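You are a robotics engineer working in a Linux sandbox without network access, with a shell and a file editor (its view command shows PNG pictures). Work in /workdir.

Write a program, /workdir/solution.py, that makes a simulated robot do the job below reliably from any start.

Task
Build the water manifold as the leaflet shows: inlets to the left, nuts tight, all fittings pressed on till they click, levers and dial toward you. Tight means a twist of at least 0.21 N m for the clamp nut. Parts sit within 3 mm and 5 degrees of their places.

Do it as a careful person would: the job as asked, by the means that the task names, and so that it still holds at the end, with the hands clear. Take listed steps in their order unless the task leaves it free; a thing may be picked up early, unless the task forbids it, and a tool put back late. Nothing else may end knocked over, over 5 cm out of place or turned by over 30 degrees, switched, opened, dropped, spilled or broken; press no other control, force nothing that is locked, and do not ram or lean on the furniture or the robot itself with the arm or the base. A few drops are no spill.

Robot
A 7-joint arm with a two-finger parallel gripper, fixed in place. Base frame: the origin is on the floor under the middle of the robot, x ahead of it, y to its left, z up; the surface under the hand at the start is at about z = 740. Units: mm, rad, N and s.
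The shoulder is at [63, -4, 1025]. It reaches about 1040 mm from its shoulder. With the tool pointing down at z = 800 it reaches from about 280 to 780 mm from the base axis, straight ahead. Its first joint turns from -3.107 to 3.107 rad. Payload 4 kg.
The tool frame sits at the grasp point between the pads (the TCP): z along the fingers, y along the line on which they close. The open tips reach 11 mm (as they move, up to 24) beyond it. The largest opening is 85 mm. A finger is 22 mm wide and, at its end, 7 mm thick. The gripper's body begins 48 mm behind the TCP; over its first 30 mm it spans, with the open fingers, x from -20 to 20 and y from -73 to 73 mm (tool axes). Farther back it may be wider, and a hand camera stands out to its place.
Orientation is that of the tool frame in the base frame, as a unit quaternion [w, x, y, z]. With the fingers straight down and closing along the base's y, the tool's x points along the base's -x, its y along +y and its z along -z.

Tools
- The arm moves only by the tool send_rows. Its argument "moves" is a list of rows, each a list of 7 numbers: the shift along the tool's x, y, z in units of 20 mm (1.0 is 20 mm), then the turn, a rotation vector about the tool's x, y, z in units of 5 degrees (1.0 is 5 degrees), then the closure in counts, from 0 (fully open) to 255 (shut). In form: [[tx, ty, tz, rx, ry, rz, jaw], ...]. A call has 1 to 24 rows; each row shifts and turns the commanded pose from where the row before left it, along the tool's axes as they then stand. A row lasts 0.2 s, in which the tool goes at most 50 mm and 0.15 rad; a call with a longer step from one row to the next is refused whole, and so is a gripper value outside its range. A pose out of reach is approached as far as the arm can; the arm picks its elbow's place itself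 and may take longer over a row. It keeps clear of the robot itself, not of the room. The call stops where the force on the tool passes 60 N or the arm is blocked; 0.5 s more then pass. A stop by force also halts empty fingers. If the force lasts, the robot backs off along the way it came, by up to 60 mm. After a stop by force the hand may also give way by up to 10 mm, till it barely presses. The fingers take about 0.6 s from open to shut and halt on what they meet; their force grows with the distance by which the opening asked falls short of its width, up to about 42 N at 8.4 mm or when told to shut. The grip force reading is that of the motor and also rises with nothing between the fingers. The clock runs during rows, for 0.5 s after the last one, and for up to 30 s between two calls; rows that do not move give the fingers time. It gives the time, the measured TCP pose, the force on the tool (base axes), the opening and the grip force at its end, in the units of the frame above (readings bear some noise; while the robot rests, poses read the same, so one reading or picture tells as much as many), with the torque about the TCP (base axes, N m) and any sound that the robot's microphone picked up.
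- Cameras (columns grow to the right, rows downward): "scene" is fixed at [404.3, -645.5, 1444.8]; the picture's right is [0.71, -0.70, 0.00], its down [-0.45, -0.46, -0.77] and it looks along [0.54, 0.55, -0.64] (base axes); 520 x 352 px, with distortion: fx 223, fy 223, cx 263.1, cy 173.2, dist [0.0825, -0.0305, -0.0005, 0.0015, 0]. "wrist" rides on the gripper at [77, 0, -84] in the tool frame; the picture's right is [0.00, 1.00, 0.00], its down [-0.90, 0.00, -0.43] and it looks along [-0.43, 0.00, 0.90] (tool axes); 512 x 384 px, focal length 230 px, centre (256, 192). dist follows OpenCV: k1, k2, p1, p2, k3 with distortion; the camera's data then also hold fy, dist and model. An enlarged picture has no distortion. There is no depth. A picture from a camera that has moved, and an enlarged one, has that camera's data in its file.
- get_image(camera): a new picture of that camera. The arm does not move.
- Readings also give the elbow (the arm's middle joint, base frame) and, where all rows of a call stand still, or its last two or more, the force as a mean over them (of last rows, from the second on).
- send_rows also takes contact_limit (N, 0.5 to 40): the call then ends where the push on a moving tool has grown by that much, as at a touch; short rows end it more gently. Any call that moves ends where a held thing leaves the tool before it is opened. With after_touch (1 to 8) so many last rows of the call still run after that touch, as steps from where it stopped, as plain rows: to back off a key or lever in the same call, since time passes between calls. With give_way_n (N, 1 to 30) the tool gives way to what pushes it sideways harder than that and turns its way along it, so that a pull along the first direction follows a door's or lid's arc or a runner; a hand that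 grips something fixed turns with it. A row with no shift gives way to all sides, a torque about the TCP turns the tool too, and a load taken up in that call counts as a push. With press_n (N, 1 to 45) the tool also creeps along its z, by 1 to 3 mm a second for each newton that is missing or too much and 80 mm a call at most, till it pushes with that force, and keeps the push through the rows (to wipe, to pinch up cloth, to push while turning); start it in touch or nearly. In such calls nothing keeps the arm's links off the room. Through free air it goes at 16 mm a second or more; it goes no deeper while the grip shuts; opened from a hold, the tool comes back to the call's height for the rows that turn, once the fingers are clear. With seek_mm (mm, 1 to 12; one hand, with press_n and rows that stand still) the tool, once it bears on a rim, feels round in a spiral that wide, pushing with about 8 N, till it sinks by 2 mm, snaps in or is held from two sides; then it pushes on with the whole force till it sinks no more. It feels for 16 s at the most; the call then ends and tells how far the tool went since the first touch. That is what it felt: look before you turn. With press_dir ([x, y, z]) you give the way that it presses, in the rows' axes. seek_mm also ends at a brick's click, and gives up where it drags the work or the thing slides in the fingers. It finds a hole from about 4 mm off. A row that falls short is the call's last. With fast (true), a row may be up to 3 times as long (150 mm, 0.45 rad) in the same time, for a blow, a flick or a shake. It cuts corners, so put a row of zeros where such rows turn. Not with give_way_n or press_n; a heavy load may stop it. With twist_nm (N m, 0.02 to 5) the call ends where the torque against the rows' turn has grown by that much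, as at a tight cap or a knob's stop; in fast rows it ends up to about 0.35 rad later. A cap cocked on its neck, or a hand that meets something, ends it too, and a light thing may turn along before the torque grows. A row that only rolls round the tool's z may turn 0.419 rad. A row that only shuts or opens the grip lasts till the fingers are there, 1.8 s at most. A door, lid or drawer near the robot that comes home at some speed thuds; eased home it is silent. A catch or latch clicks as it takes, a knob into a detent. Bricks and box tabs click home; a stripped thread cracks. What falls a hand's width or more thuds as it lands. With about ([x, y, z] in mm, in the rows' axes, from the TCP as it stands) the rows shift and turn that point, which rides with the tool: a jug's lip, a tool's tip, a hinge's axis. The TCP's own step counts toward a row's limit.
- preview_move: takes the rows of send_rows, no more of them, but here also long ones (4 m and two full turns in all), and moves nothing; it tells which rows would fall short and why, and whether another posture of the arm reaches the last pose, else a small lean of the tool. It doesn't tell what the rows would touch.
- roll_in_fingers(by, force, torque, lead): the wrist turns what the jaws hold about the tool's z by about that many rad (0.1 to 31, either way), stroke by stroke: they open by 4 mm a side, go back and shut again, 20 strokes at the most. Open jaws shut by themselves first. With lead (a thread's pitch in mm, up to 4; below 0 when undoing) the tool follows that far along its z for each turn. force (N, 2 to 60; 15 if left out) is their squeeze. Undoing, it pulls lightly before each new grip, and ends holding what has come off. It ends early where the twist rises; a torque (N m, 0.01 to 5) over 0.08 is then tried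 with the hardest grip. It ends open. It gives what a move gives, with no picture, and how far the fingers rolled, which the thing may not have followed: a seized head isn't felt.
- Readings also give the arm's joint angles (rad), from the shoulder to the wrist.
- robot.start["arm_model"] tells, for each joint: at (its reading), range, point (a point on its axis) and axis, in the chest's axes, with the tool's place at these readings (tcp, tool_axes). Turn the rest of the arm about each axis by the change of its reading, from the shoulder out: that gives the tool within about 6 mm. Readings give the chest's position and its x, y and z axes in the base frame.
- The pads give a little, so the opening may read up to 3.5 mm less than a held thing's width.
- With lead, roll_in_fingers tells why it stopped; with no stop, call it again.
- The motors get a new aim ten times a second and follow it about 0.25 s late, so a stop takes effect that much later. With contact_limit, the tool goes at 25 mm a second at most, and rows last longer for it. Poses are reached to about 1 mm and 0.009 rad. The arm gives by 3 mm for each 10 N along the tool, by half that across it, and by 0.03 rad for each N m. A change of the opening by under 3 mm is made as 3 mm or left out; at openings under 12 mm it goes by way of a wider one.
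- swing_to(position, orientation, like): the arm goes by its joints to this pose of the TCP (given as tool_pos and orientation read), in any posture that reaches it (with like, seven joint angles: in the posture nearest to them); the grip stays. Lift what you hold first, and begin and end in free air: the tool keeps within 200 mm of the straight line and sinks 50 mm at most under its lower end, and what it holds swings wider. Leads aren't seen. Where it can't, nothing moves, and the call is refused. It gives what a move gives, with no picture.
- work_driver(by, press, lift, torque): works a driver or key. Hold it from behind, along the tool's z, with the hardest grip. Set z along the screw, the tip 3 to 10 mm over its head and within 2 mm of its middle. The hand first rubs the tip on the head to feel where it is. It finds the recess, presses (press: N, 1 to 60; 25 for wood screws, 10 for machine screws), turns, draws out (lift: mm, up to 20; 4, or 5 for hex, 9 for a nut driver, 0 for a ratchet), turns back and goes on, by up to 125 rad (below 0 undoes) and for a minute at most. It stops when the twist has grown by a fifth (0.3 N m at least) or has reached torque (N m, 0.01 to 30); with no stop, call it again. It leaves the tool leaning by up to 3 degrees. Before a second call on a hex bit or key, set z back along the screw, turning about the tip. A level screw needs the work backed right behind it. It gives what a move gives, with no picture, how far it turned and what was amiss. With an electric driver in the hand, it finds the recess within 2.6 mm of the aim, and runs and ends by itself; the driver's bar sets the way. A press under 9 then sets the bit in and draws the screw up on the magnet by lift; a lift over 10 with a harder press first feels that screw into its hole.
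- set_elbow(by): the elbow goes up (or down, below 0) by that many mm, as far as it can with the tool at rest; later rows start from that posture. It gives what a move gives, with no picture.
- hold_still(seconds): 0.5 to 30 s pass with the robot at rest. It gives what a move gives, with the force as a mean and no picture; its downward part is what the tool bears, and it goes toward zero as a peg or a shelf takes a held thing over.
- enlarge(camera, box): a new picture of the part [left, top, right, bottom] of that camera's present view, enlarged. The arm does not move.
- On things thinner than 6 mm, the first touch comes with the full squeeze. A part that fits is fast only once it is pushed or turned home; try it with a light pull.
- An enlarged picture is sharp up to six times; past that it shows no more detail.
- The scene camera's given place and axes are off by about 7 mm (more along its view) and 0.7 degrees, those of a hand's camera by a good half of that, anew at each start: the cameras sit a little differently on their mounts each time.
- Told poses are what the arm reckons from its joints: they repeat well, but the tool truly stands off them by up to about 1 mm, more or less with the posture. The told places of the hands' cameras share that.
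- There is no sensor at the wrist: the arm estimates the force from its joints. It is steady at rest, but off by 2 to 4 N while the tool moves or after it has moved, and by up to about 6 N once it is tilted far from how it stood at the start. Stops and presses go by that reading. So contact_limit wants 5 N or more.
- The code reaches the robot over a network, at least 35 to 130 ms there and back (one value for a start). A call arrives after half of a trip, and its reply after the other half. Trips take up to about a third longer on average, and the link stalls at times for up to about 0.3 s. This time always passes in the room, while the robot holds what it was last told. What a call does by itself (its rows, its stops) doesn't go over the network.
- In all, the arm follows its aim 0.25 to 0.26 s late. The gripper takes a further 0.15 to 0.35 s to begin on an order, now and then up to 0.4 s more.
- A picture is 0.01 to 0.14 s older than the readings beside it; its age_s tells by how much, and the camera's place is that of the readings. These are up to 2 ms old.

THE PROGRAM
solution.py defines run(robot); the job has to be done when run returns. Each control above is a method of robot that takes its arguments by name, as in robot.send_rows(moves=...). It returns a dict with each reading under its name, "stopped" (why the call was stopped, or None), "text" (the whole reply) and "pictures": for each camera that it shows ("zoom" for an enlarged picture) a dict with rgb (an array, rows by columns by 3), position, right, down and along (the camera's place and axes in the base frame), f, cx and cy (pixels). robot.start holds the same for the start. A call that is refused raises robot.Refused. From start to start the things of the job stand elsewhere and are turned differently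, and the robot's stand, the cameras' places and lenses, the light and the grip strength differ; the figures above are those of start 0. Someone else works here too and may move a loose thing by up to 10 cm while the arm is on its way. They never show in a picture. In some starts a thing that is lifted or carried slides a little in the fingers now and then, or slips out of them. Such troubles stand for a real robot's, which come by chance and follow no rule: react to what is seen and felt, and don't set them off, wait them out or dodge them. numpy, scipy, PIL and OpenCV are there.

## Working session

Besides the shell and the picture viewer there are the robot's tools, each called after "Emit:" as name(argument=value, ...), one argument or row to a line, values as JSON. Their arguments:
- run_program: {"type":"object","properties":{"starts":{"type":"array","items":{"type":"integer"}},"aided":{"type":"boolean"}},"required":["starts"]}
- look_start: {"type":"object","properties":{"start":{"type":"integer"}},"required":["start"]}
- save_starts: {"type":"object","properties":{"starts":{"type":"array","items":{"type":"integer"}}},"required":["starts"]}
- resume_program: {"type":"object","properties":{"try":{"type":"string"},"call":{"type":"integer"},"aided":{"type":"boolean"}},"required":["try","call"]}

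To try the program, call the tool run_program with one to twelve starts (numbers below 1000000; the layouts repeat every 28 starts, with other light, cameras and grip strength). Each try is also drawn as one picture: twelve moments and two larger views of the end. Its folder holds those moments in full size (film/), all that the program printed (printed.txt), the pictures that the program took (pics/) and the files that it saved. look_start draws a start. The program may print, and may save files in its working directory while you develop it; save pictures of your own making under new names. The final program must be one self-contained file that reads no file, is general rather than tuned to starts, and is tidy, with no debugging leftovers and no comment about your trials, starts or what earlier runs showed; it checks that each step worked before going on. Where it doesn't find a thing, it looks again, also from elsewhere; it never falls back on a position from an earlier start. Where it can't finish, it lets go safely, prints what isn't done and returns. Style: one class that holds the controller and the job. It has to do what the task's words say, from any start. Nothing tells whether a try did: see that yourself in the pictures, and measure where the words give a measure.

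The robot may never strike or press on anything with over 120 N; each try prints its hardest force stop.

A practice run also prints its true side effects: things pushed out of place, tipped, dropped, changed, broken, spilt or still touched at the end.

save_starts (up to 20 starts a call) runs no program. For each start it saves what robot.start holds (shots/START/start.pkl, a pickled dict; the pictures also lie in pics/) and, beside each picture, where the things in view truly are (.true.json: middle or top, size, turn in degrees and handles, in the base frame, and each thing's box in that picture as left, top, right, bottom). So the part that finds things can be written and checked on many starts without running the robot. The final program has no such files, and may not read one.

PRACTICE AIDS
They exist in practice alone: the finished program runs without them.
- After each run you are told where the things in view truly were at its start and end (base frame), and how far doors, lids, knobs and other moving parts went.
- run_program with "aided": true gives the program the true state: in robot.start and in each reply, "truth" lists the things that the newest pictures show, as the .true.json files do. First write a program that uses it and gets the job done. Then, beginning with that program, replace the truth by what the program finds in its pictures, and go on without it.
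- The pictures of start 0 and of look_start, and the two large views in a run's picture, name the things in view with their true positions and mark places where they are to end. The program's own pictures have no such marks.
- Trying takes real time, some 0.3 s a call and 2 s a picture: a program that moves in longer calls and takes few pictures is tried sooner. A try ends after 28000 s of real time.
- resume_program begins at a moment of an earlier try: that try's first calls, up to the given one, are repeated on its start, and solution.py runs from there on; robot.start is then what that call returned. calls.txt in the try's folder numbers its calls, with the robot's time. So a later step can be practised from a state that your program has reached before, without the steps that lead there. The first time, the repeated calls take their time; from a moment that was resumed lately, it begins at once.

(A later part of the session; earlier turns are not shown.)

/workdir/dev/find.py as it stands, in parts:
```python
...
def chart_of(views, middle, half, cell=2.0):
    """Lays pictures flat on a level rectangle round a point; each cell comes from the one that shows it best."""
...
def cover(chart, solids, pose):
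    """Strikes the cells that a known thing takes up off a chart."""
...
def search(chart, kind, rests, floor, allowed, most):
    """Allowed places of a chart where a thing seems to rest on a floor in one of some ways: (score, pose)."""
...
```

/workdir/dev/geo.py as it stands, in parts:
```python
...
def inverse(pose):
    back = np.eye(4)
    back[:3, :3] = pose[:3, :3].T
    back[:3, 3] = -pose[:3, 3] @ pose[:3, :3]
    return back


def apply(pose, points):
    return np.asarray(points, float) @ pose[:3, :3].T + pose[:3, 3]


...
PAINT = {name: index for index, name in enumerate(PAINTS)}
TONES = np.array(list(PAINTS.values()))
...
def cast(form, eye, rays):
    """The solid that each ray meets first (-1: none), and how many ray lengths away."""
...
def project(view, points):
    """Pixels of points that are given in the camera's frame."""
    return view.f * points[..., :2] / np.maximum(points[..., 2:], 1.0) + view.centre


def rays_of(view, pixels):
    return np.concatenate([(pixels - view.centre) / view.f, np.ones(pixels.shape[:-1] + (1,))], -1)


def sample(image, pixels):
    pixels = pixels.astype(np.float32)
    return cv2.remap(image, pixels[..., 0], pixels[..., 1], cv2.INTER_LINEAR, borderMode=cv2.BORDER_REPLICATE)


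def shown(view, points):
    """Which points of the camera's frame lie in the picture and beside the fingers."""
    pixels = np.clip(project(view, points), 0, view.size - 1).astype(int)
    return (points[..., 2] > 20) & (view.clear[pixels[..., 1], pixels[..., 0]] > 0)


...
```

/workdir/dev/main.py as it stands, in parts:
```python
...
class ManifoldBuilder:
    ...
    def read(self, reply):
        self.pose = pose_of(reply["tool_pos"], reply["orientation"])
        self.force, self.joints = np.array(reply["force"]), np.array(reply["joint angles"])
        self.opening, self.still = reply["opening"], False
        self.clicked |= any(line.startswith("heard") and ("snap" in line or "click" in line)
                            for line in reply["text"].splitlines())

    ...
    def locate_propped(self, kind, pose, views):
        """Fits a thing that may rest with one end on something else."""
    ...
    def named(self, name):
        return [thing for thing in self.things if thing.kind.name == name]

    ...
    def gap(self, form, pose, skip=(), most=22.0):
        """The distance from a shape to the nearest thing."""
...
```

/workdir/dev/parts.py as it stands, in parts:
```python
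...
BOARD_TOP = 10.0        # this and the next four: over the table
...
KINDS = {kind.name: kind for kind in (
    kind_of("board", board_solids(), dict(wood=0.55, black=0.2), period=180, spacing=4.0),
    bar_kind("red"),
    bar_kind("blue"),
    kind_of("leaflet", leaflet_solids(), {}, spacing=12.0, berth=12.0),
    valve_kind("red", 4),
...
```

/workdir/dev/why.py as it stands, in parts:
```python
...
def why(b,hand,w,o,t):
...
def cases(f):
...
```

View /tmp/a.png

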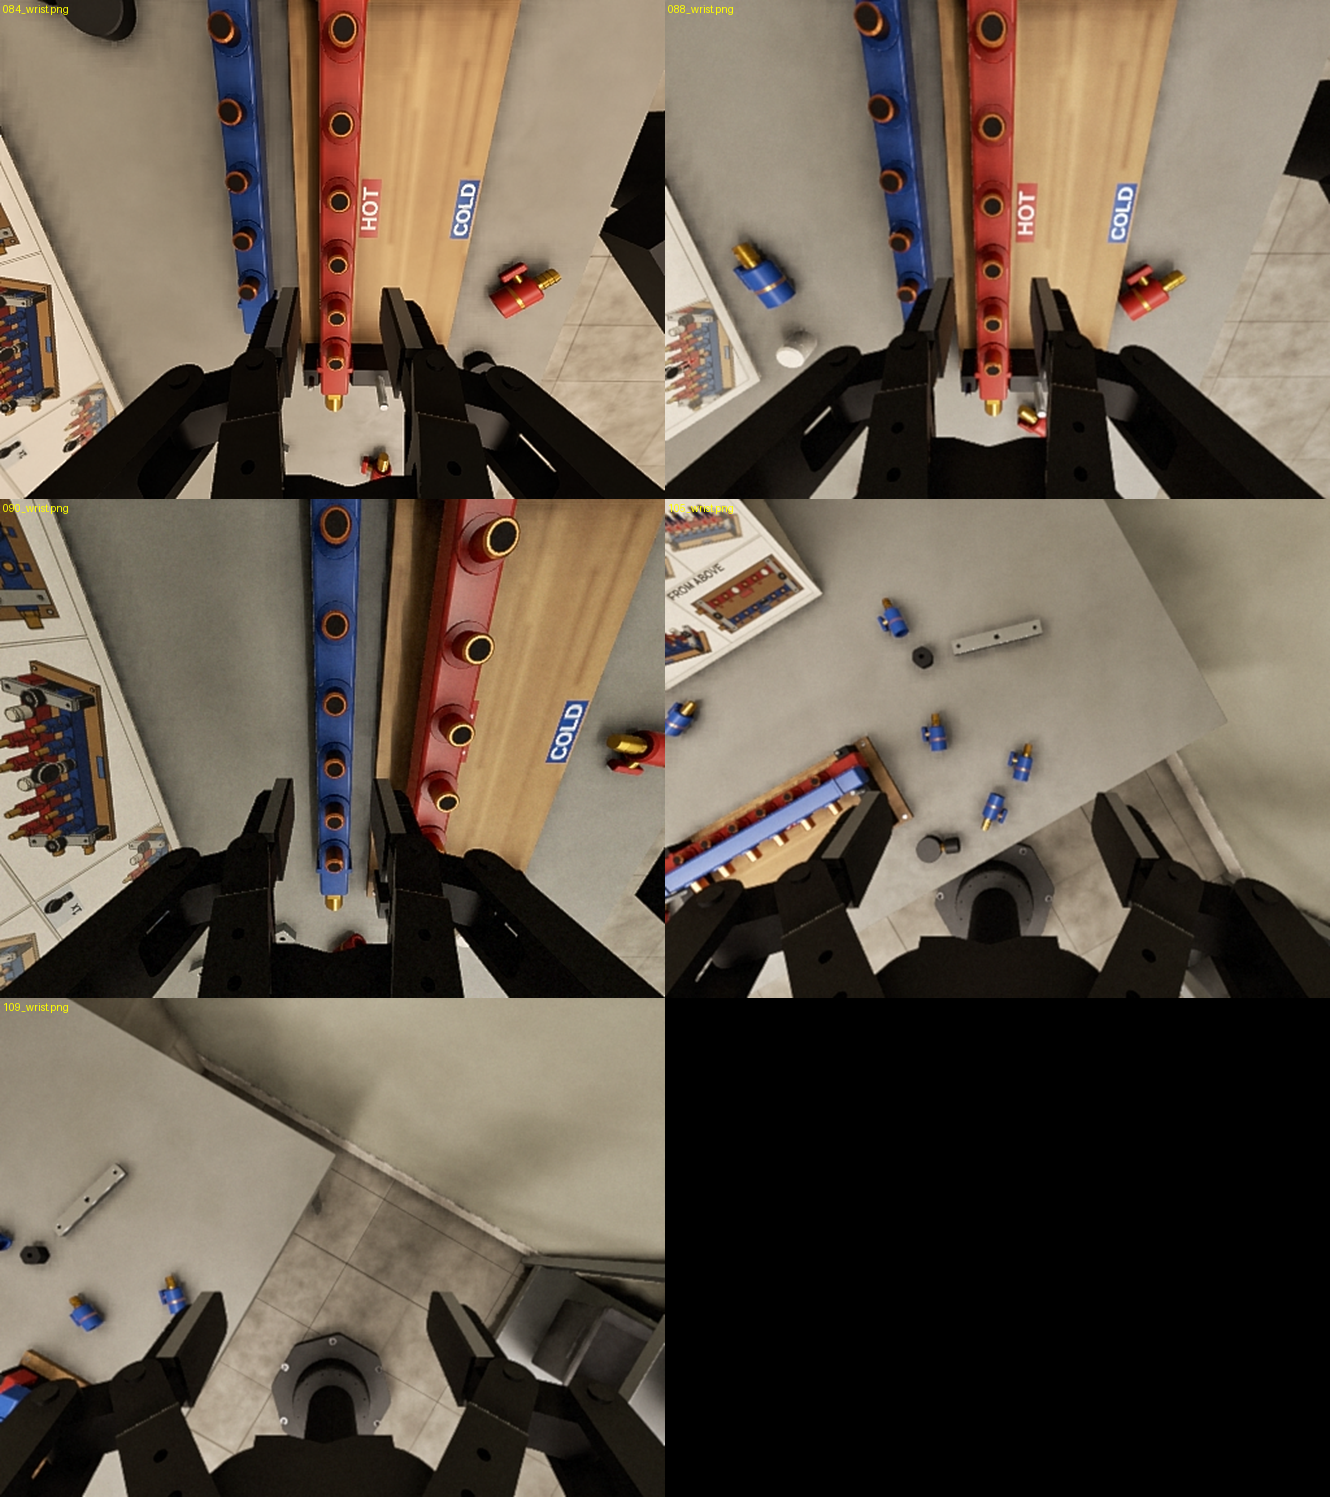

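```bash
cd /workdir; sleep 120; ls runs/033_start60; cat /tmp/rp_033*; pgrep -f rp3 | wc -l; cat > /tmp/c1.py <<'EOF'
exec(open('/workdir/dev/why.py').read())
ims=[]
for run in ('032_start62','033_start60','033_start62','033_start64'):
    L=[(n,k) for tag,n,b,k in cases('/tmp/cases/%s.pkl'%run)]
    print(run,[(n,len(k['views'])) for n,k in L])
    v=[k for n,k in L if len(k['views'])==9][0]['views']
    ims.append(np.hstack([v[i].rgb[...,::-1] for i in (0,3,6)]))
cv2.imwrite('/tmp/a.png',np.vstack(ims))
EOF
timeout 300 python3 /tmp/c1.py
```

```text
calls.txt
chart1.jpg
chart2.jpg
chart3.jpg
chart4.jpg
chart5.jpg
chart6.jpg
chart7.jpg
film
film.png
fits
log.txt
pics
printed.txt
rec.pkl
solution.py
state0.pkl
Not finished: no blue bar is to be found. Still to be put in: red bar, blue bar, strap, strap, nut, nut, red valve, red valve, red valve, red valve, cap, cap, blue valve, blue valve, blue valve, blue valve, blue valve, gauge
troubles 3 calls 150 t 236 cpu 57 wall 230
Not finished: no blue bar is to be found. Still to be put in: red bar, blue bar, strap, strap, nut, nut, red valve, red valve, red valve, red valve, cap, cap, blue valve, blue valve, blue valve, blue valve, blue valve, gauge
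troubles 3 calls 156 t 250 cpu 59 wall 238
Not finished: no blue bar is to be found. Still to be put in: red bar, blue bar, strap, strap, nut, nut, red valve, red valve, red valve, red valve, cap, cap, blue valve, blue valve, blue valve, blue valve, blue valve, gauge
troubles 3 calls 158 t 231 cpu 55 wall 222
10
032_start62 [(82, 3), (107, 15), (135, 18)]Traceback (most recent call last):
  File "/tmp/c1.py", line 6, in <module>
    v=[k for n,k in L if len(k['views'])==9][0]['views']
      ~~~~~~~~~~~~~~~~~~~~~~~~~~~~~~~~~~~~~~^^^
IndexError: list index out of range
```

View /tmp/a.png

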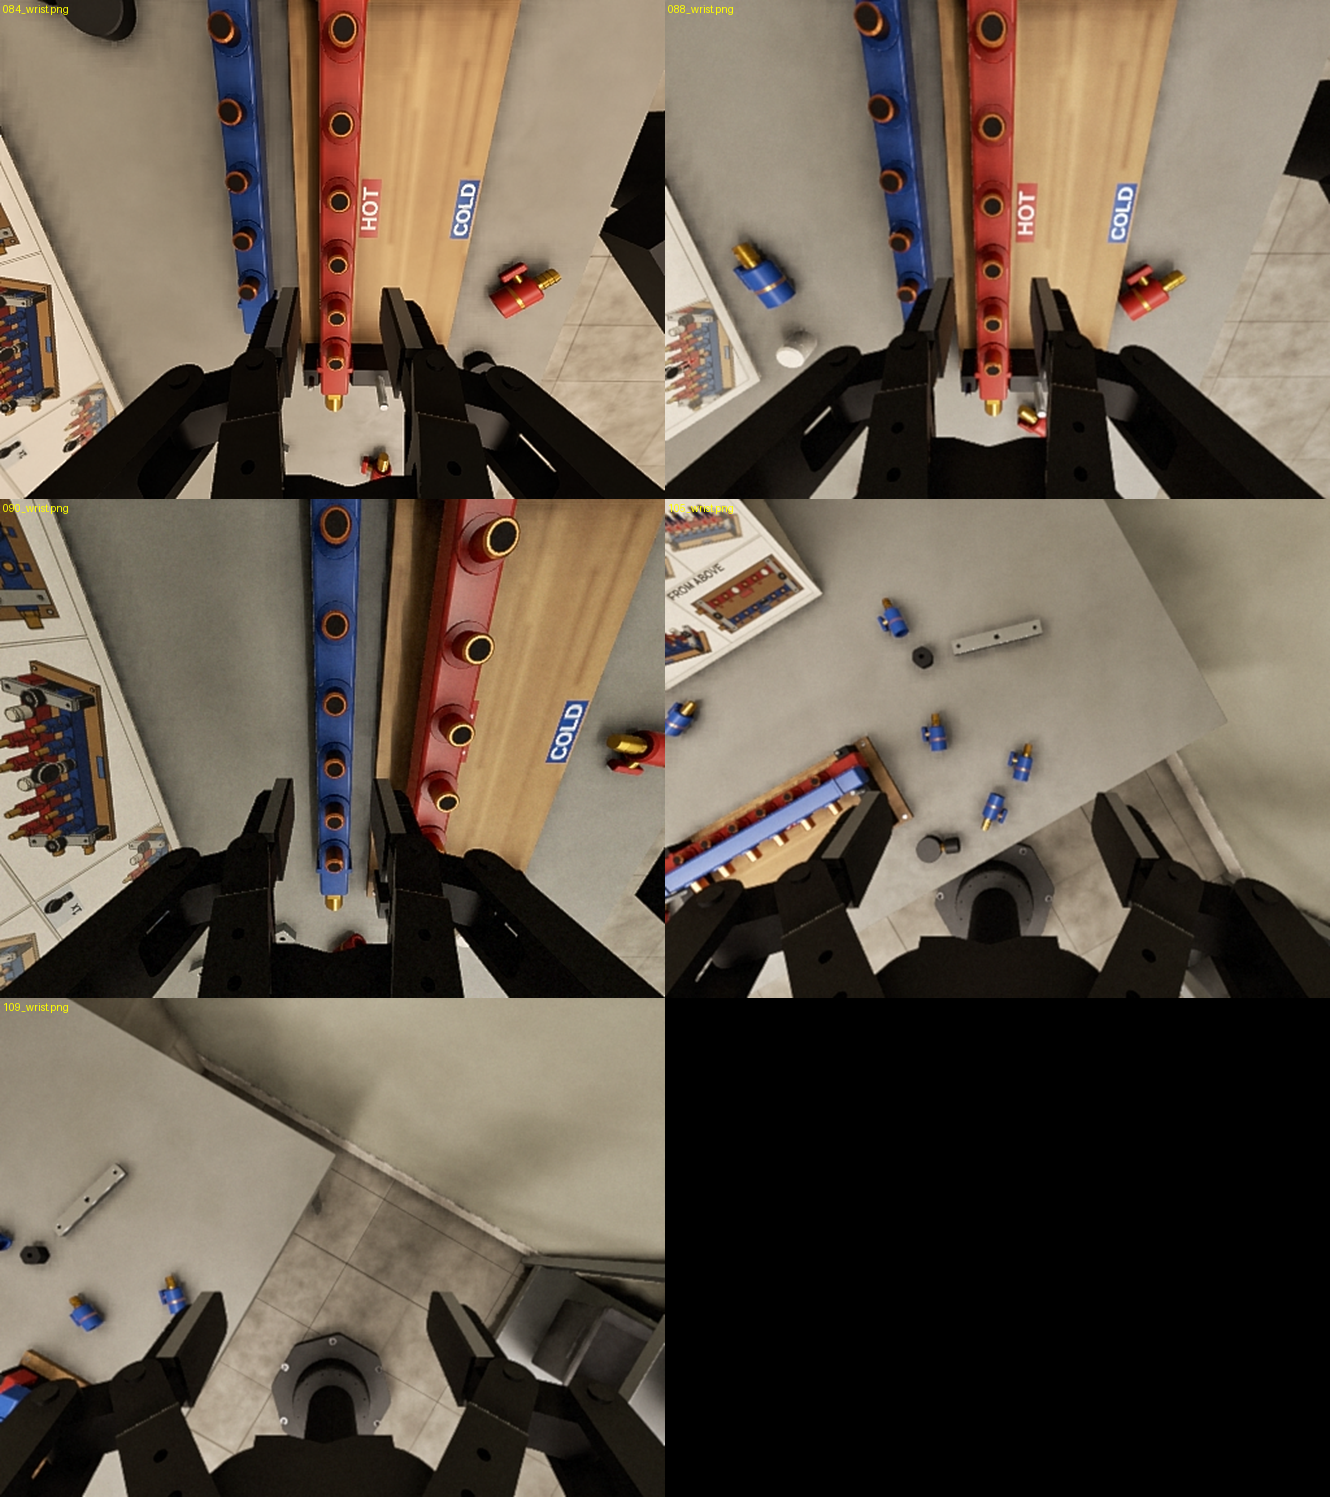

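```bash
cd /workdir; pkill -f rp3.py; sed -i 's/v=\[k for n,k in L if len(k\[.views.\])==9\]\[0\]\[.views.\]/v=[k for n,k in L if len(k["views"])>=9][0]["views"]/' /tmp/c1.py; timeout 300 python3 /tmp/c1.py
```

```text
032_start62 [(82, 3), (107, 15), (135, 18)]
033_start60 [(86, 3), (90, 6), (94, 9), (120, 15), (148, 18)]
033_start62 [(90, 3), (94, 6), (98, 9), (126, 15), (154, 18)]
033_start64 [(92, 3), (96, 6), (102, 9), (128, 15), (156, 18)]
```

View /tmp/a.png

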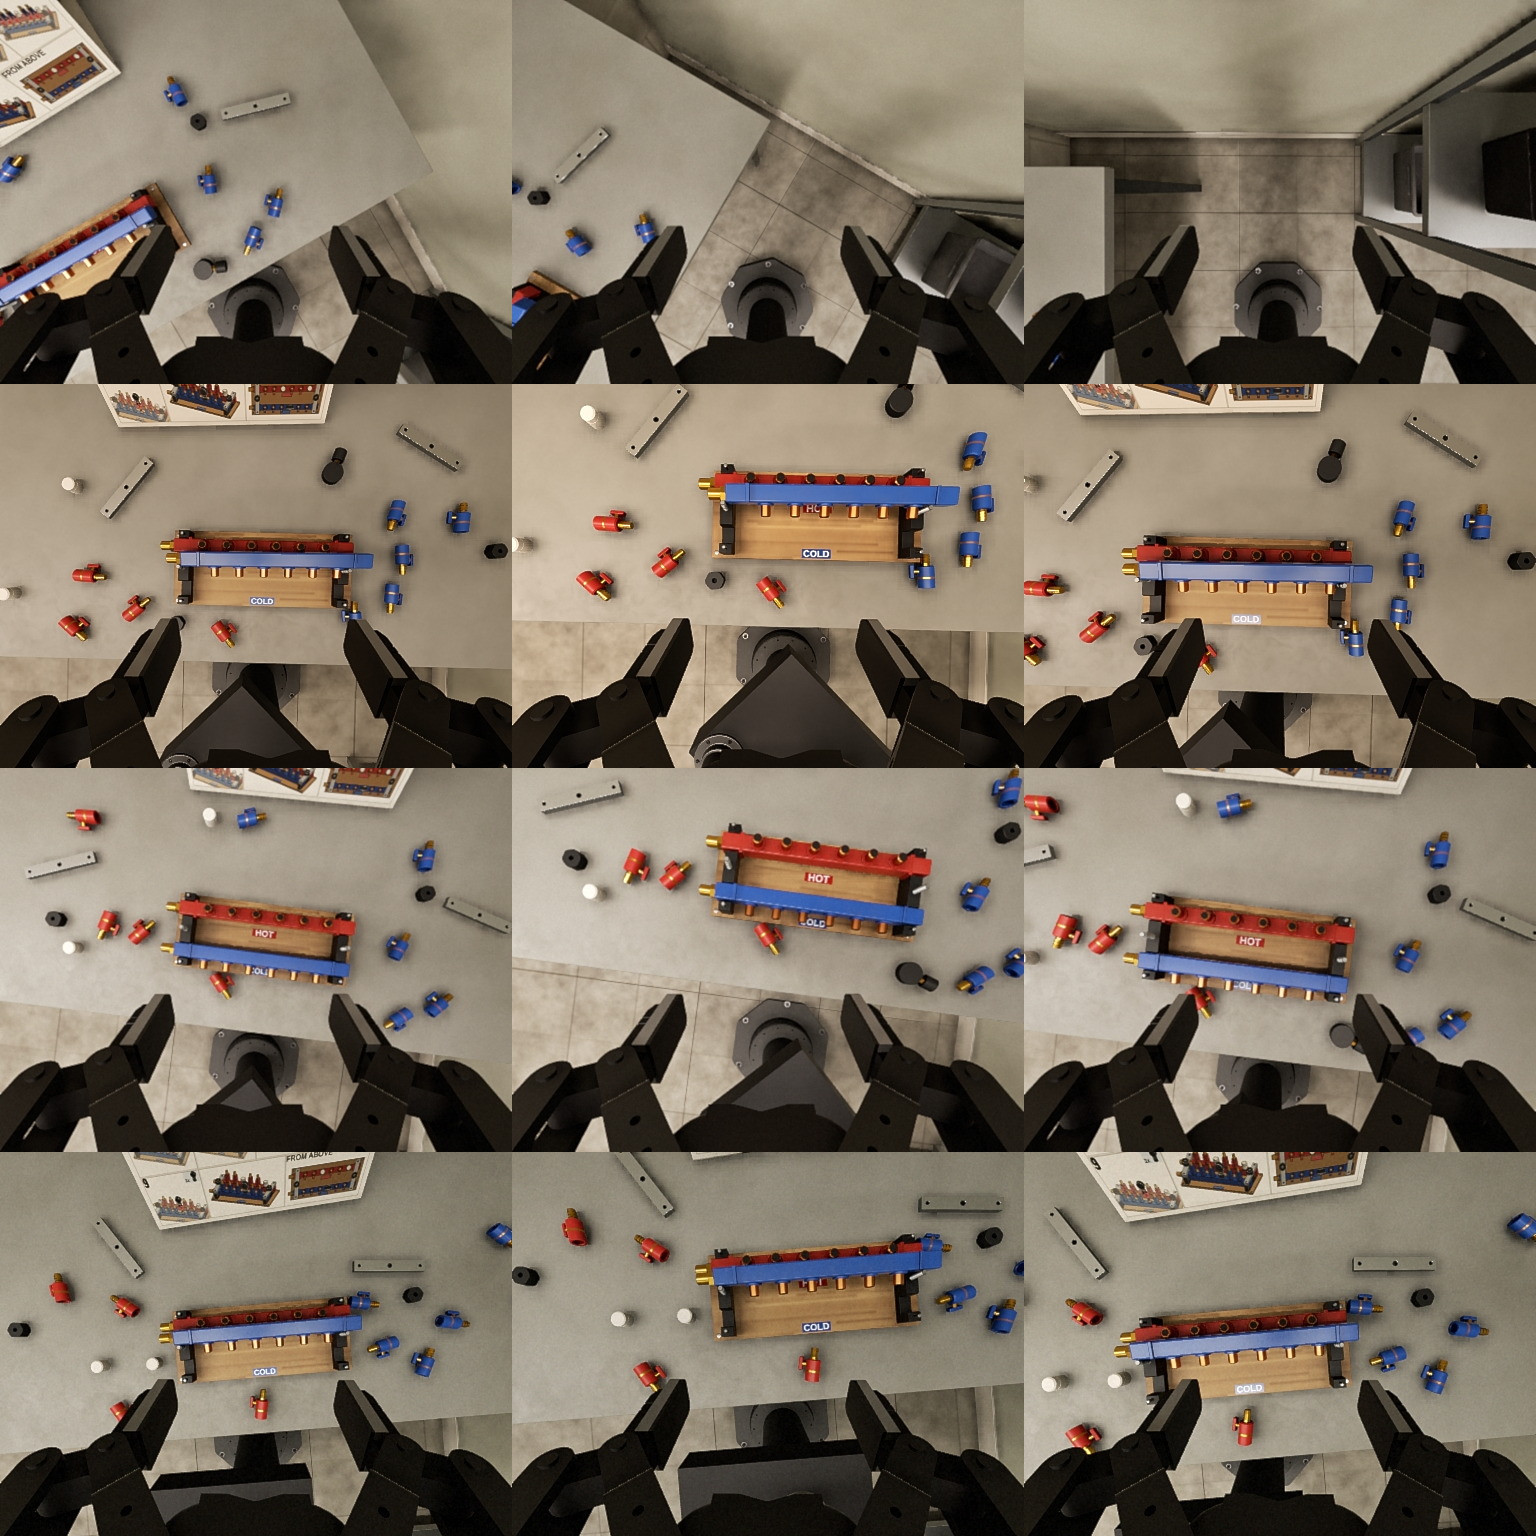

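```bash
cd /workdir; cat > /tmp/c2.py <<'EOF'
exec(open('/workdir/dev/why.py').read())
np.set_printoptions(precision=1,suppress=True,linewidth=200)
for run,nv in (('033_start60',9),('033_start62',9),('033_start64',9),('033_start60',3),('032_start62',3)):
  for tag,n,b,k in cases('/tmp/cases/%s.pkl'%run):
    if len(k['views'])!=nv: continue
    views=k['views'];mid,half=k['args'] or ((420,0),(580,900));kind=KINDS['blue bar'];B=b.named('board')[0].pose
    chart=chart_of(views,(*mid[:2],b.table+BOARD_TOP),half)
    for t in b.things:
        if t.kind.name not in('board','red bar'): cover(chart,t.kind.form.solids,t.pose)
    print(run,n,nv)
    for fl in (0,20,47):
        for r in kind.rests:
            for s,g in search(chart,kind,[r],b.table+fl,chart.source>=0,1):
                t0=time.time();p,f=b.locate_propped(kind,g,views);g=inverse(B)@g;q=inverse(B)@p
                print(' ',fl,'%.2f'%s,apply(g,kind.form.middle),g[:3,2],g[:3,1],'->',apply(q,(0,0,13)),q[:3,2],q[:3,1],'%.2f gap %.1f %.1fs'%(f,b.gap(kind.form,p),time.time()-t0))
EOF
timeout 500 python3 /tmp/c2.py
```

```text
033_start60 94 9
  0 0.42 [ 15.4 -34.8  22.5] [0. 0. 1.] [-0.  1. -0.] -> [ 16.3 -46.6  21.7] [-0.1 -0.1  1. ] [-0.   1.   0.1] 0.17 gap -12.4 1.0s
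  0 0.49 [33.9 -9.8 16. ] [ 1. -0. -0.] [ 0.  1. -0.] -> [ 19.7 -23.4  25.3] [ 1.   0.1 -0.1] [-0.   1.   0.2] 0.29 gap -12.3 0.8s
  0 0.46 [12.6 -5.8 16. ] [-1.   0.1  0. ] [ 0.1  1.  -0. ] -> [ 16.3 -26.6  26.3] [-1.   0.   0.1] [-0.   1.  -0.3] 0.38 gap -11.4 0.7s
  20 0.39 [15.3 -6.5 42.5] [0. 0. 1.] [-0.  1. -0.] -> [ 16.2 -20.6  42.5] [0.1 0.  1. ] [-0.  1. -0.] 0.26 gap -12.2 1.1s
  20 0.51 [ 31.1 -18.3  36. ] [ 1. -0. -0.] [ 0.  1. -0.] -> [ 18.6 -24.3  38.5] [ 1.   0.  -0.1] [-0.   1.   0.2] 0.32 gap -12.4 1.0s
  20 0.50 [ 12.  -17.5  36. ] [-1.  0.  0.] [ 0.  1. -0.] -> [ 16.5 -23.1  48.3] [-1. -0. -0.] [-0.   1.  -0.1] 0.49 gap -7.0 0.8s
  47 0.39 [ 15.3 -12.2  69.5] [0. 0. 1.] [-0.  1. -0.] -> [ 15.9 -23.2  61.1] [ 0.1 -0.   1. ] [-0.  1.  0.] 0.29 gap -5.1 1.0s
  47 0.49 [ 31.1 -35.2  63. ] [ 1. -0. -0.] [ 0.  1. -0.] -> [ 16.9 -56.4  73.2] [ 1.  0. -0.] [-0.  1.  0.] 0.42 gap -1.1 0.7s
  47 0.46 [ 12.1 -34.4  63. ] [-1.  0.  0.] [ 0.  1. -0.] -> [ 16.1 -54.1  62.7] [-1. -0. -0.] [-0.  1.  0.] 0.46 gap -1.0 0.8s
033_start62 98 9
  0 0.49 [-37.3  21.4  22.6] [0. 0. 1.] [ 0.  1. -0.] -> [-40.3   0.2  32.7] [-0. -0.  1.] [0. 1. 0.] 0.21 gap -4.6 1.1s
  0 0.63 [-27.7   9.7  16. ] [ 1. -0. -0.] [ 0.  1. -0.] -> [-40.1  -0.4  31.4] [ 1. -0. -0.] [0. 1. 0.] 0.37 gap -5.8 0.8s
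  0 0.65 [-46.8  10.5  16. ] [-1.  0.  0.] [ 0.  1. -0.] -> [-40.5   0.   32.7] [-1.  0.  0.] [0. 1. 0.] 0.57 gap -4.5 0.8s
  20 0.48 [-34.4  12.9  42.6] [0. 0. 1.] [ 0.  1. -0.] -> [-40.5  -0.2  34.7] [-0. -0.  1.] [0. 1. 0.] 0.24 gap -2.8 1.1s
  20 0.61 [-24.9   1.2  36. ] [ 1. -0. -0.] [ 0.  1. -0.] -> [-39.8 -11.2  43.5] [ 1.  -0.  -0.1] [0. 1. 0.] 0.35 gap 0.1 0.8s
  20 0.64 [-43.9   2.   36. ] [-1.  0.  0.] [ 0.  1. -0.] -> [-40.3   0.2  35.5] [-1.  0.  0.] [0. 1. 0.] 0.59 gap -1.4 0.9s
  47 0.40 [-34.4  -4.   69.6] [0. 0. 1.] [ 0.  1. -0.] -> [-38.4 -10.2  67.8] [ 0. -0.  1.] [0. 1. 0.] 0.21 gap 3.6 1.0s
  47 0.55 [-24.8 -21.4  63. ] [ 1. -0. -0.] [ 0.  1. -0.] -> [-38.8 -35.7  62.5] [ 1. -0. -0.] [-0.   1.  -0.1] 0.27 gap 2.3 0.8s
  47 0.57 [-43.9 -15.   63. ] [-1.  0.  0.] [ 0.  1. -0.] -> [-39.3 -29.2  60.9] [-1.  0.  0.] [0. 1. 0.] 0.29 gap 1.0 0.9s
033_start64 102 9
  0 0.41 [26.5 11.9 22.6] [-0. -0.  1.] [0.1 1.  0. ] -> [28.8 -0.7 21.6] [ 0. -0.  1.] [0.1 1.  0. ] 0.11 gap -12.5 0.9s
  0 0.49 [36.  7. 16.] [ 1.  -0.1  0. ] [0.1 1.  0. ] -> [23.4 -7.9 25.3] [ 1.  -0.   0.1] [ 0.   1.  -0.3] 0.46 gap -12.1 0.6s
  0 0.47 [13.   8.7 16. ] [-1.   0.1 -0. ] [0.1 1.  0. ] -> [ 19.8 -10.   49.4] [-1.   0.  -0.2] [0. 1. 0.] 0.25 gap -11.9 0.7s
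  20 0.42 [26.5 -4.1 42.6] [-0. -0.  1.] [0.1 1.  0. ] -> [ 21.1 -13.6  41.9] [0.4 0.  0.9] [ 0.   1.  -0.1] 0.20 gap -11.6 0.9s
  20 0.50 [35.4 -8.5 36. ] [ 1. -0.  0.] [0. 1. 0.] -> [ 21.5 -16.6  43.5] [ 1.  -0.   0.1] [ 0.   1.  -0.1] 0.44 gap -11.6 0.8s
  20 0.49 [12.9 -3.3 36. ] [-1.   0.1 -0. ] [0.1 1.  0. ] -> [18.4 -9.2 59.1] [-1.   0.  -0.2] [ 0.  1. -0.] 0.58 gap -2.5 0.9s
  47 0.28 [13.4  7.9 69.6] [-0. -0.  1.] [0. 1. 0.] -> [16.9 -5.8 69.1] [-0.1  0.   1. ] [ 0.  1. -0.] 0.29 gap 0.0 0.9s
  47 0.38 [ 31.4 -16.5  63. ] [ 1. -0.  0.] [0. 1. 0.] -> [ 18.6 -29.6  69.1] [ 1. -0.  0.] [ 0.   1.  -0.1] 0.48 gap -3.4 0.7s
  47 0.38 [ 30.2 -42.5  63. ] [ 1. -0.  0.] [-0. -1. -0.] -> [ 18.5 -30.   70. ] [ 1. -0.  0.] [-0.  -1.   0.1] 0.50 gap -4.8 0.7s
033_start60 86 3
  0 0.53 [18.1 13.3 22.5] [0. 0. 1.] [-0.  1. -0.] -> [18.2 -0.6 21.7] [0.1 0.1 1. ] [-0.   1.  -0.1] 0.23 gap -10.7 0.3s
  0 0.64 [30.5  4.8 16. ] [ 1.  0. -0.] [-0.  1. -0.] -> [18.2 -9.6 23.7] [ 1.   0.  -0.1] [-0.  1.  0.] 0.60 gap -11.0 0.2s
  0 0.64 [ 8.6  7.6 16. ] [-1. -0.  0.] [-0.  1. -0.] -> [16.8 -6.  16.5] [-1. -0. -0.] [-0.   1.  -0.1] 0.56 gap -11.7 0.3s
  20 0.51 [18.1  7.6 42.5] [0. 0. 1.] [-0.  1. -0.] -> [17.4 -3.4 40.8] [ 0.1 -0.1  1. ] [-0.   1.   0.1] 0.27 gap -10.6 0.4s
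  20 0.63 [27.7  2.  36. ] [ 1.  0. -0.] [-0.  1. -0.] -> [ 18.8 -11.9  37.8] [ 1.   0.  -0.1] [-0.  1. -0.] 0.73 gap -11.6 0.3s
  20 0.62 [ 8.6  1.9 36. ] [-1. -0.  0.] [-0.  1. -0.] -> [ 18.1 -12.5  43.4] [-1.  -0.   0.1] [-0.  1. -0.] 0.55 gap -11.2 0.2s
  47 0.50 [15.3 -6.5 69.5] [0. 0. 1.] [-0.  1. -0.] -> [ 17.2 -20.1  61.1] [0.1 0.  1. ] [-0.  1. -0.] 0.30 gap -3.4 0.4s
  47 0.65 [ 24.9 -12.2  63. ] [ 1.  0. -0.] [-0.  1. -0.] -> [ 16.7 -28.2  72.3] [ 1.  0. -0.] [-0.   1.   0.1] 0.54 gap -2.9 0.3s
  47 0.64 [  5.8 -12.2  63. ] [-1. -0.  0.] [-0.  1. -0.] -> [ 15.6 -22.6  63.7] [-1. -0. -0.] [-0.  1.  0.] 0.70 gap -2.5 0.2s
032_start62 82 3
  0 0.54 [20.4 28.1 22.5] [0. 0. 1.] [-0.  1. -0.] -> [20.3 15.4 21.7] [ 0.1 -0.   1. ] [0. 1. 0.] 0.20 gap -11.4 0.3s
  0 0.63 [30.  28.1 16. ] [ 1.  0. -0.] [-0.  1. -0.] -> [20.6 14.2 24. ] [ 1.  -0.  -0.1] [0. 1. 0.] 0.60 gap -11.4 0.2s
  0 0.62 [10.9 28.1 16. ] [-1. -0.  0.] [-0.  1. -0.] -> [18.8 13.1 24.8] [-1.  0. -0.] [0. 1. 0.] 0.41 gap -11.5 0.2s
  20 0.53 [20.4 22.4 42.5] [0. 0. 1.] [-0.  1. -0.] -> [20.3  8.4 40.8] [ 0.1 -0.   1. ] [0. 1. 0.] 0.28 gap -11.2 0.3s
  20 0.63 [30.  22.4 36. ] [ 1.  0. -0.] [-0.  1. -0.] -> [20.7  9.6 37.6] [ 1.   0.  -0.1] [0. 1. 0.] 0.70 gap -11.7 0.3s
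  20 0.57 [10.9 22.4 36. ] [-1. -0.  0.] [-0.  1. -0.] -> [19.8  2.  43.9] [-1.  -0.   0.1] [-0.   1.   0.1] 0.52 gap -10.0 0.3s
  47 0.51 [17.6 13.9 69.5] [0. 0. 1.] [-0.  1. -0.] -> [18.5  0.9 60.9] [0.1 0.  1. ] [ 0.  1. -0.] 0.31 gap -4.5 0.4s
  47 0.61 [27.2  8.3 63. ] [ 1.  0. -0.] [-0.  1. -0.] -> [18.5 -0.9 62.9] [ 1. -0. -0.] [0. 1. 0.] 0.71 gap -4.2 0.3s
  47 0.60 [ 5.3 11.1 63. ] [-1. -0.  0.] [-0.  1. -0.] -> [18.2 -1.  62.4] [-1.  0.  0.] [0. 1. 0.] 0.61 gap -2.4 0.2s
```

```bash
cd /workdir; cat > /tmp/c3.py <<'EOF'
exec(open('/workdir/dev/why.py').read())
np.set_printoptions(precision=1,suppress=True,linewidth=200)
def painted(form,seen_at,rays):
    back=inverse(seen_at);hit,depth=cast(form,back[:3,3],rays@back[:3,:3].T)
    return np.where(hit<0,PAINT['none'],form.paints[hit]),depth
def evidence(self,kind,pose,view):
    local=apply(inverse(view.pose)@pose,kind.cloud)
    local=local[shown(view,local)]
    if len(local)<5: return 0.
    size=3*view.f/np.linalg.norm(view.pose[:3,3]-pose[:3,3]*(1,1,0)-self.table*Z)
    pixels=np.unique(np.round(project(view,local)/size),axis=0)*size
    rays=rays_of(view,pixels)
    own,depth=painted(kind.form,inverse(view.pose)@pose,rays)
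    near=[t for t in self.things if np.all(t.low[:2]<pose[:2,3]+260) and np.all(t.high[:2]>pose[:2,3]-260)]
    paints,depths=map(np.array,zip(*(painted(t.kind.form,inverse(view.pose)@t.pose,rays) for t in near)))
    behind=TONES[paints[depths.argmin(0),np.arange(len(rays))]]*(0.2,1,1)
    step=TONES[own]*(0.2,1,1)-behind
    share=np.sum((sample(view.tones,pixels[None])[0]*(0.2,1,1)-behind)*step,1)/(np.sum(step**2,1)+1e-3)
    counts=(depth<depths.min(0))&(np.linalg.norm(step,axis=1)>0.1)
    return np.clip(4*share-1.6,-1,1)[counts].sum()/1000
for run,nv in (('033_start60',9),('033_start62',9),('033_start64',9),('033_start60',3),('032_start62',3),('033_start48',1)):
  for tag,n,b,k in cases('/tmp/cases/%s.pkl'%run):
    if len(k['views'])!=nv: continue
    views=k['views'];mid,half=k['args'] or ((420,0),(580,900));kind=KINDS['blue bar'];B=b.named('board')[0].pose
    chart=chart_of(views,(*mid[:2],b.table+BOARD_TOP),half)
    for t in b.things:
        if t.kind.name not in('board','red bar'): cover(chart,t.kind.form.solids,t.pose)
    print(run,n,nv);R=[]
    for fl in (0,20,47):
        for r in kind.rests:
            for s,g in search(chart,kind,[r],b.table+fl,chart.source>=0,1):
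                p,f=b.locate_propped(kind,g,views);g=inverse(B)@g;q=inverse(B)@p;t0=time.time()
                e=[evidence(b,kind,p,v) for v in views[::3]]
                R.append((np.mean(e),fl,'%.2f'%s,apply(q,(0,0,13)),q[:3,2],q[:3,1],'%.2f gap %.1f %.2fs'%(f,b.gap(kind.form,p),time.time()-t0),np.array(e)*100))
    for r in sorted(R,key=lambda r:-r[0])[:5]: print('  %.2f'%r[0],*r[1:])
EOF
timeout 500 python3 /tmp/c3.py
```

```text
033_start60 94 9
  0.94 47 0.39 [ 15.9 -23.2  61.1] [ 0.1 -0.   1. ] [-0.  1.  0.] 0.29 gap -5.1 0.09s [ 74.8 145.1  61.2]
  0.84 47 0.49 [ 16.9 -56.4  73.2] [ 1.  0. -0.] [-0.  1.  0.] 0.42 gap -1.1 0.09s [ 66.5 120.9  63.2]
  0.77 20 0.50 [ 16.5 -23.1  48.3] [-1. -0. -0.] [-0.   1.  -0.1] 0.49 gap -7.0 0.09s [71.  97.6 61.5]
  0.71 20 0.51 [ 18.6 -24.3  38.5] [ 1.   0.  -0.1] [-0.   1.   0.2] 0.32 gap -12.4 0.11s [71.7 72.7 70. ]
  0.62 20 0.39 [ 16.2 -20.6  42.5] [0.1 0.  1. ] [-0.  1. -0.] 0.26 gap -12.2 0.10s [67.9 59.9 57. ]
033_start62 98 9
  1.02 0 0.65 [-40.5   0.   32.7] [-1.  0.  0.] [0. 1. 0.] 0.57 gap -4.5 0.11s [ 90.9 136.5  77.2]
  1.01 20 0.64 [-40.3   0.2  35.5] [-1.  0.  0.] [0. 1. 0.] 0.59 gap -1.4 0.09s [ 92.5 133.9  76.8]
  0.92 0 0.63 [-40.1  -0.4  31.4] [ 1. -0. -0.] [0. 1. 0.] 0.37 gap -5.8 0.12s [ 90.  112.7  72.4]
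  0.89 0 0.49 [-40.3   0.2  32.7] [-0. -0.  1.] [0. 1. 0.] 0.21 gap -4.6 0.09s [ 89.8 102.5  75.5]
  0.88 20 0.48 [-40.5  -0.2  34.7] [-0. -0.  1.] [0. 1. 0.] 0.24 gap -2.8 0.09s [ 88.1 101.9  74.7]
033_start64 102 9
  0.97 20 0.49 [18.4 -9.2 59.1] [-1.   0.  -0.2] [ 0.  1. -0.] 0.58 gap -2.5 0.11s [ 79.2 137.   74. ]
  0.90 47 0.38 [ 18.6 -29.6  69.1] [ 1. -0.  0.] [ 0.   1.  -0.1] 0.48 gap -3.4 0.08s [ 80.1 112.3  76.6]
  0.86 20 0.50 [ 21.5 -16.6  43.5] [ 1.  -0.   0.1] [ 0.   1.  -0.1] 0.44 gap -11.6 0.10s [ 76.5 112.3  67.9]
  0.85 0 0.47 [ 19.8 -10.   49.4] [-1.   0.  -0.2] [0. 1. 0.] 0.25 gap -11.9 0.09s [ 70.9 119.9  64.6]
  0.85 47 0.28 [16.9 -5.8 69.1] [-0.1  0.   1. ] [ 0.  1. -0.] 0.29 gap 0.0 0.09s [ 62.  147.8  43.8]
033_start60 86 3
  0.99 47 0.65 [ 16.7 -28.2  72.3] [ 1.  0. -0.] [-0.   1.   0.1] 0.54 gap -2.9 0.04s [98.7]
  0.82 47 0.50 [ 17.2 -20.1  61.1] [0.1 0.  1. ] [-0.  1. -0.] 0.30 gap -3.4 0.04s [81.8]
  0.76 20 0.63 [ 18.8 -11.9  37.8] [ 1.   0.  -0.1] [-0.  1. -0.] 0.73 gap -11.6 0.05s [75.6]
  0.74 47 0.64 [ 15.6 -22.6  63.7] [-1. -0. -0.] [-0.  1.  0.] 0.70 gap -2.5 0.04s [74.4]
  0.68 20 0.62 [ 18.1 -12.5  43.4] [-1.  -0.   0.1] [-0.  1. -0.] 0.55 gap -11.2 0.03s [67.6]
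032_start62 82 3
  0.99 47 0.61 [18.5 -0.9 62.9] [ 1. -0. -0.] [0. 1. 0.] 0.71 gap -4.2 0.04s [98.6]
  0.80 47 0.51 [18.5  0.9 60.9] [0.1 0.  1. ] [ 0.  1. -0.] 0.31 gap -4.5 0.03s [80.1]
  0.74 20 0.53 [20.3  8.4 40.8] [ 0.1 -0.   1. ] [0. 1. 0.] 0.28 gap -11.2 0.04s [74.4]
  0.68 47 0.60 [18.2 -1.  62.4] [-1.  0.  0.] [0. 1. 0.] 0.61 gap -2.4 0.04s [68.]
  0.65 20 0.63 [20.7  9.6 37.6] [ 1.   0.  -0.1] [0. 1. 0.] 0.70 gap -11.7 0.04s [65.3]
033_start48 111 1
  0.49 0 0.40 [115.9 -28.5  12.7] [ 0. -0.  1.] [ 0. -1. -0.] 0.65 gap 18.8 0.02s [49.4]
  0.16 0 0.38 [115.5 -28.3  14.2] [-1. -0.  0.] [ 0. -1.  0.] 0.48 gap 4.0 0.03s [16.2]
  0.15 0 0.39 [116.8 -47.4  22.8] [-1. -0.  0.] [-0.   1.  -0.1] 0.45 gap 5.0 0.03s [14.5]
  0.12 20 0.30 [117.1 -73.   39.7] [0.  0.2 1. ] [-0.   1.  -0.2] 0.37 gap 20.6 0.03s [11.6]
  0.09 20 0.32 [113.3 -46.4  44.3] [-1.  -0.  -0.1] [-0.   1.  -0.2] 0.33 gap 5.6 0.04s [8.9]
```

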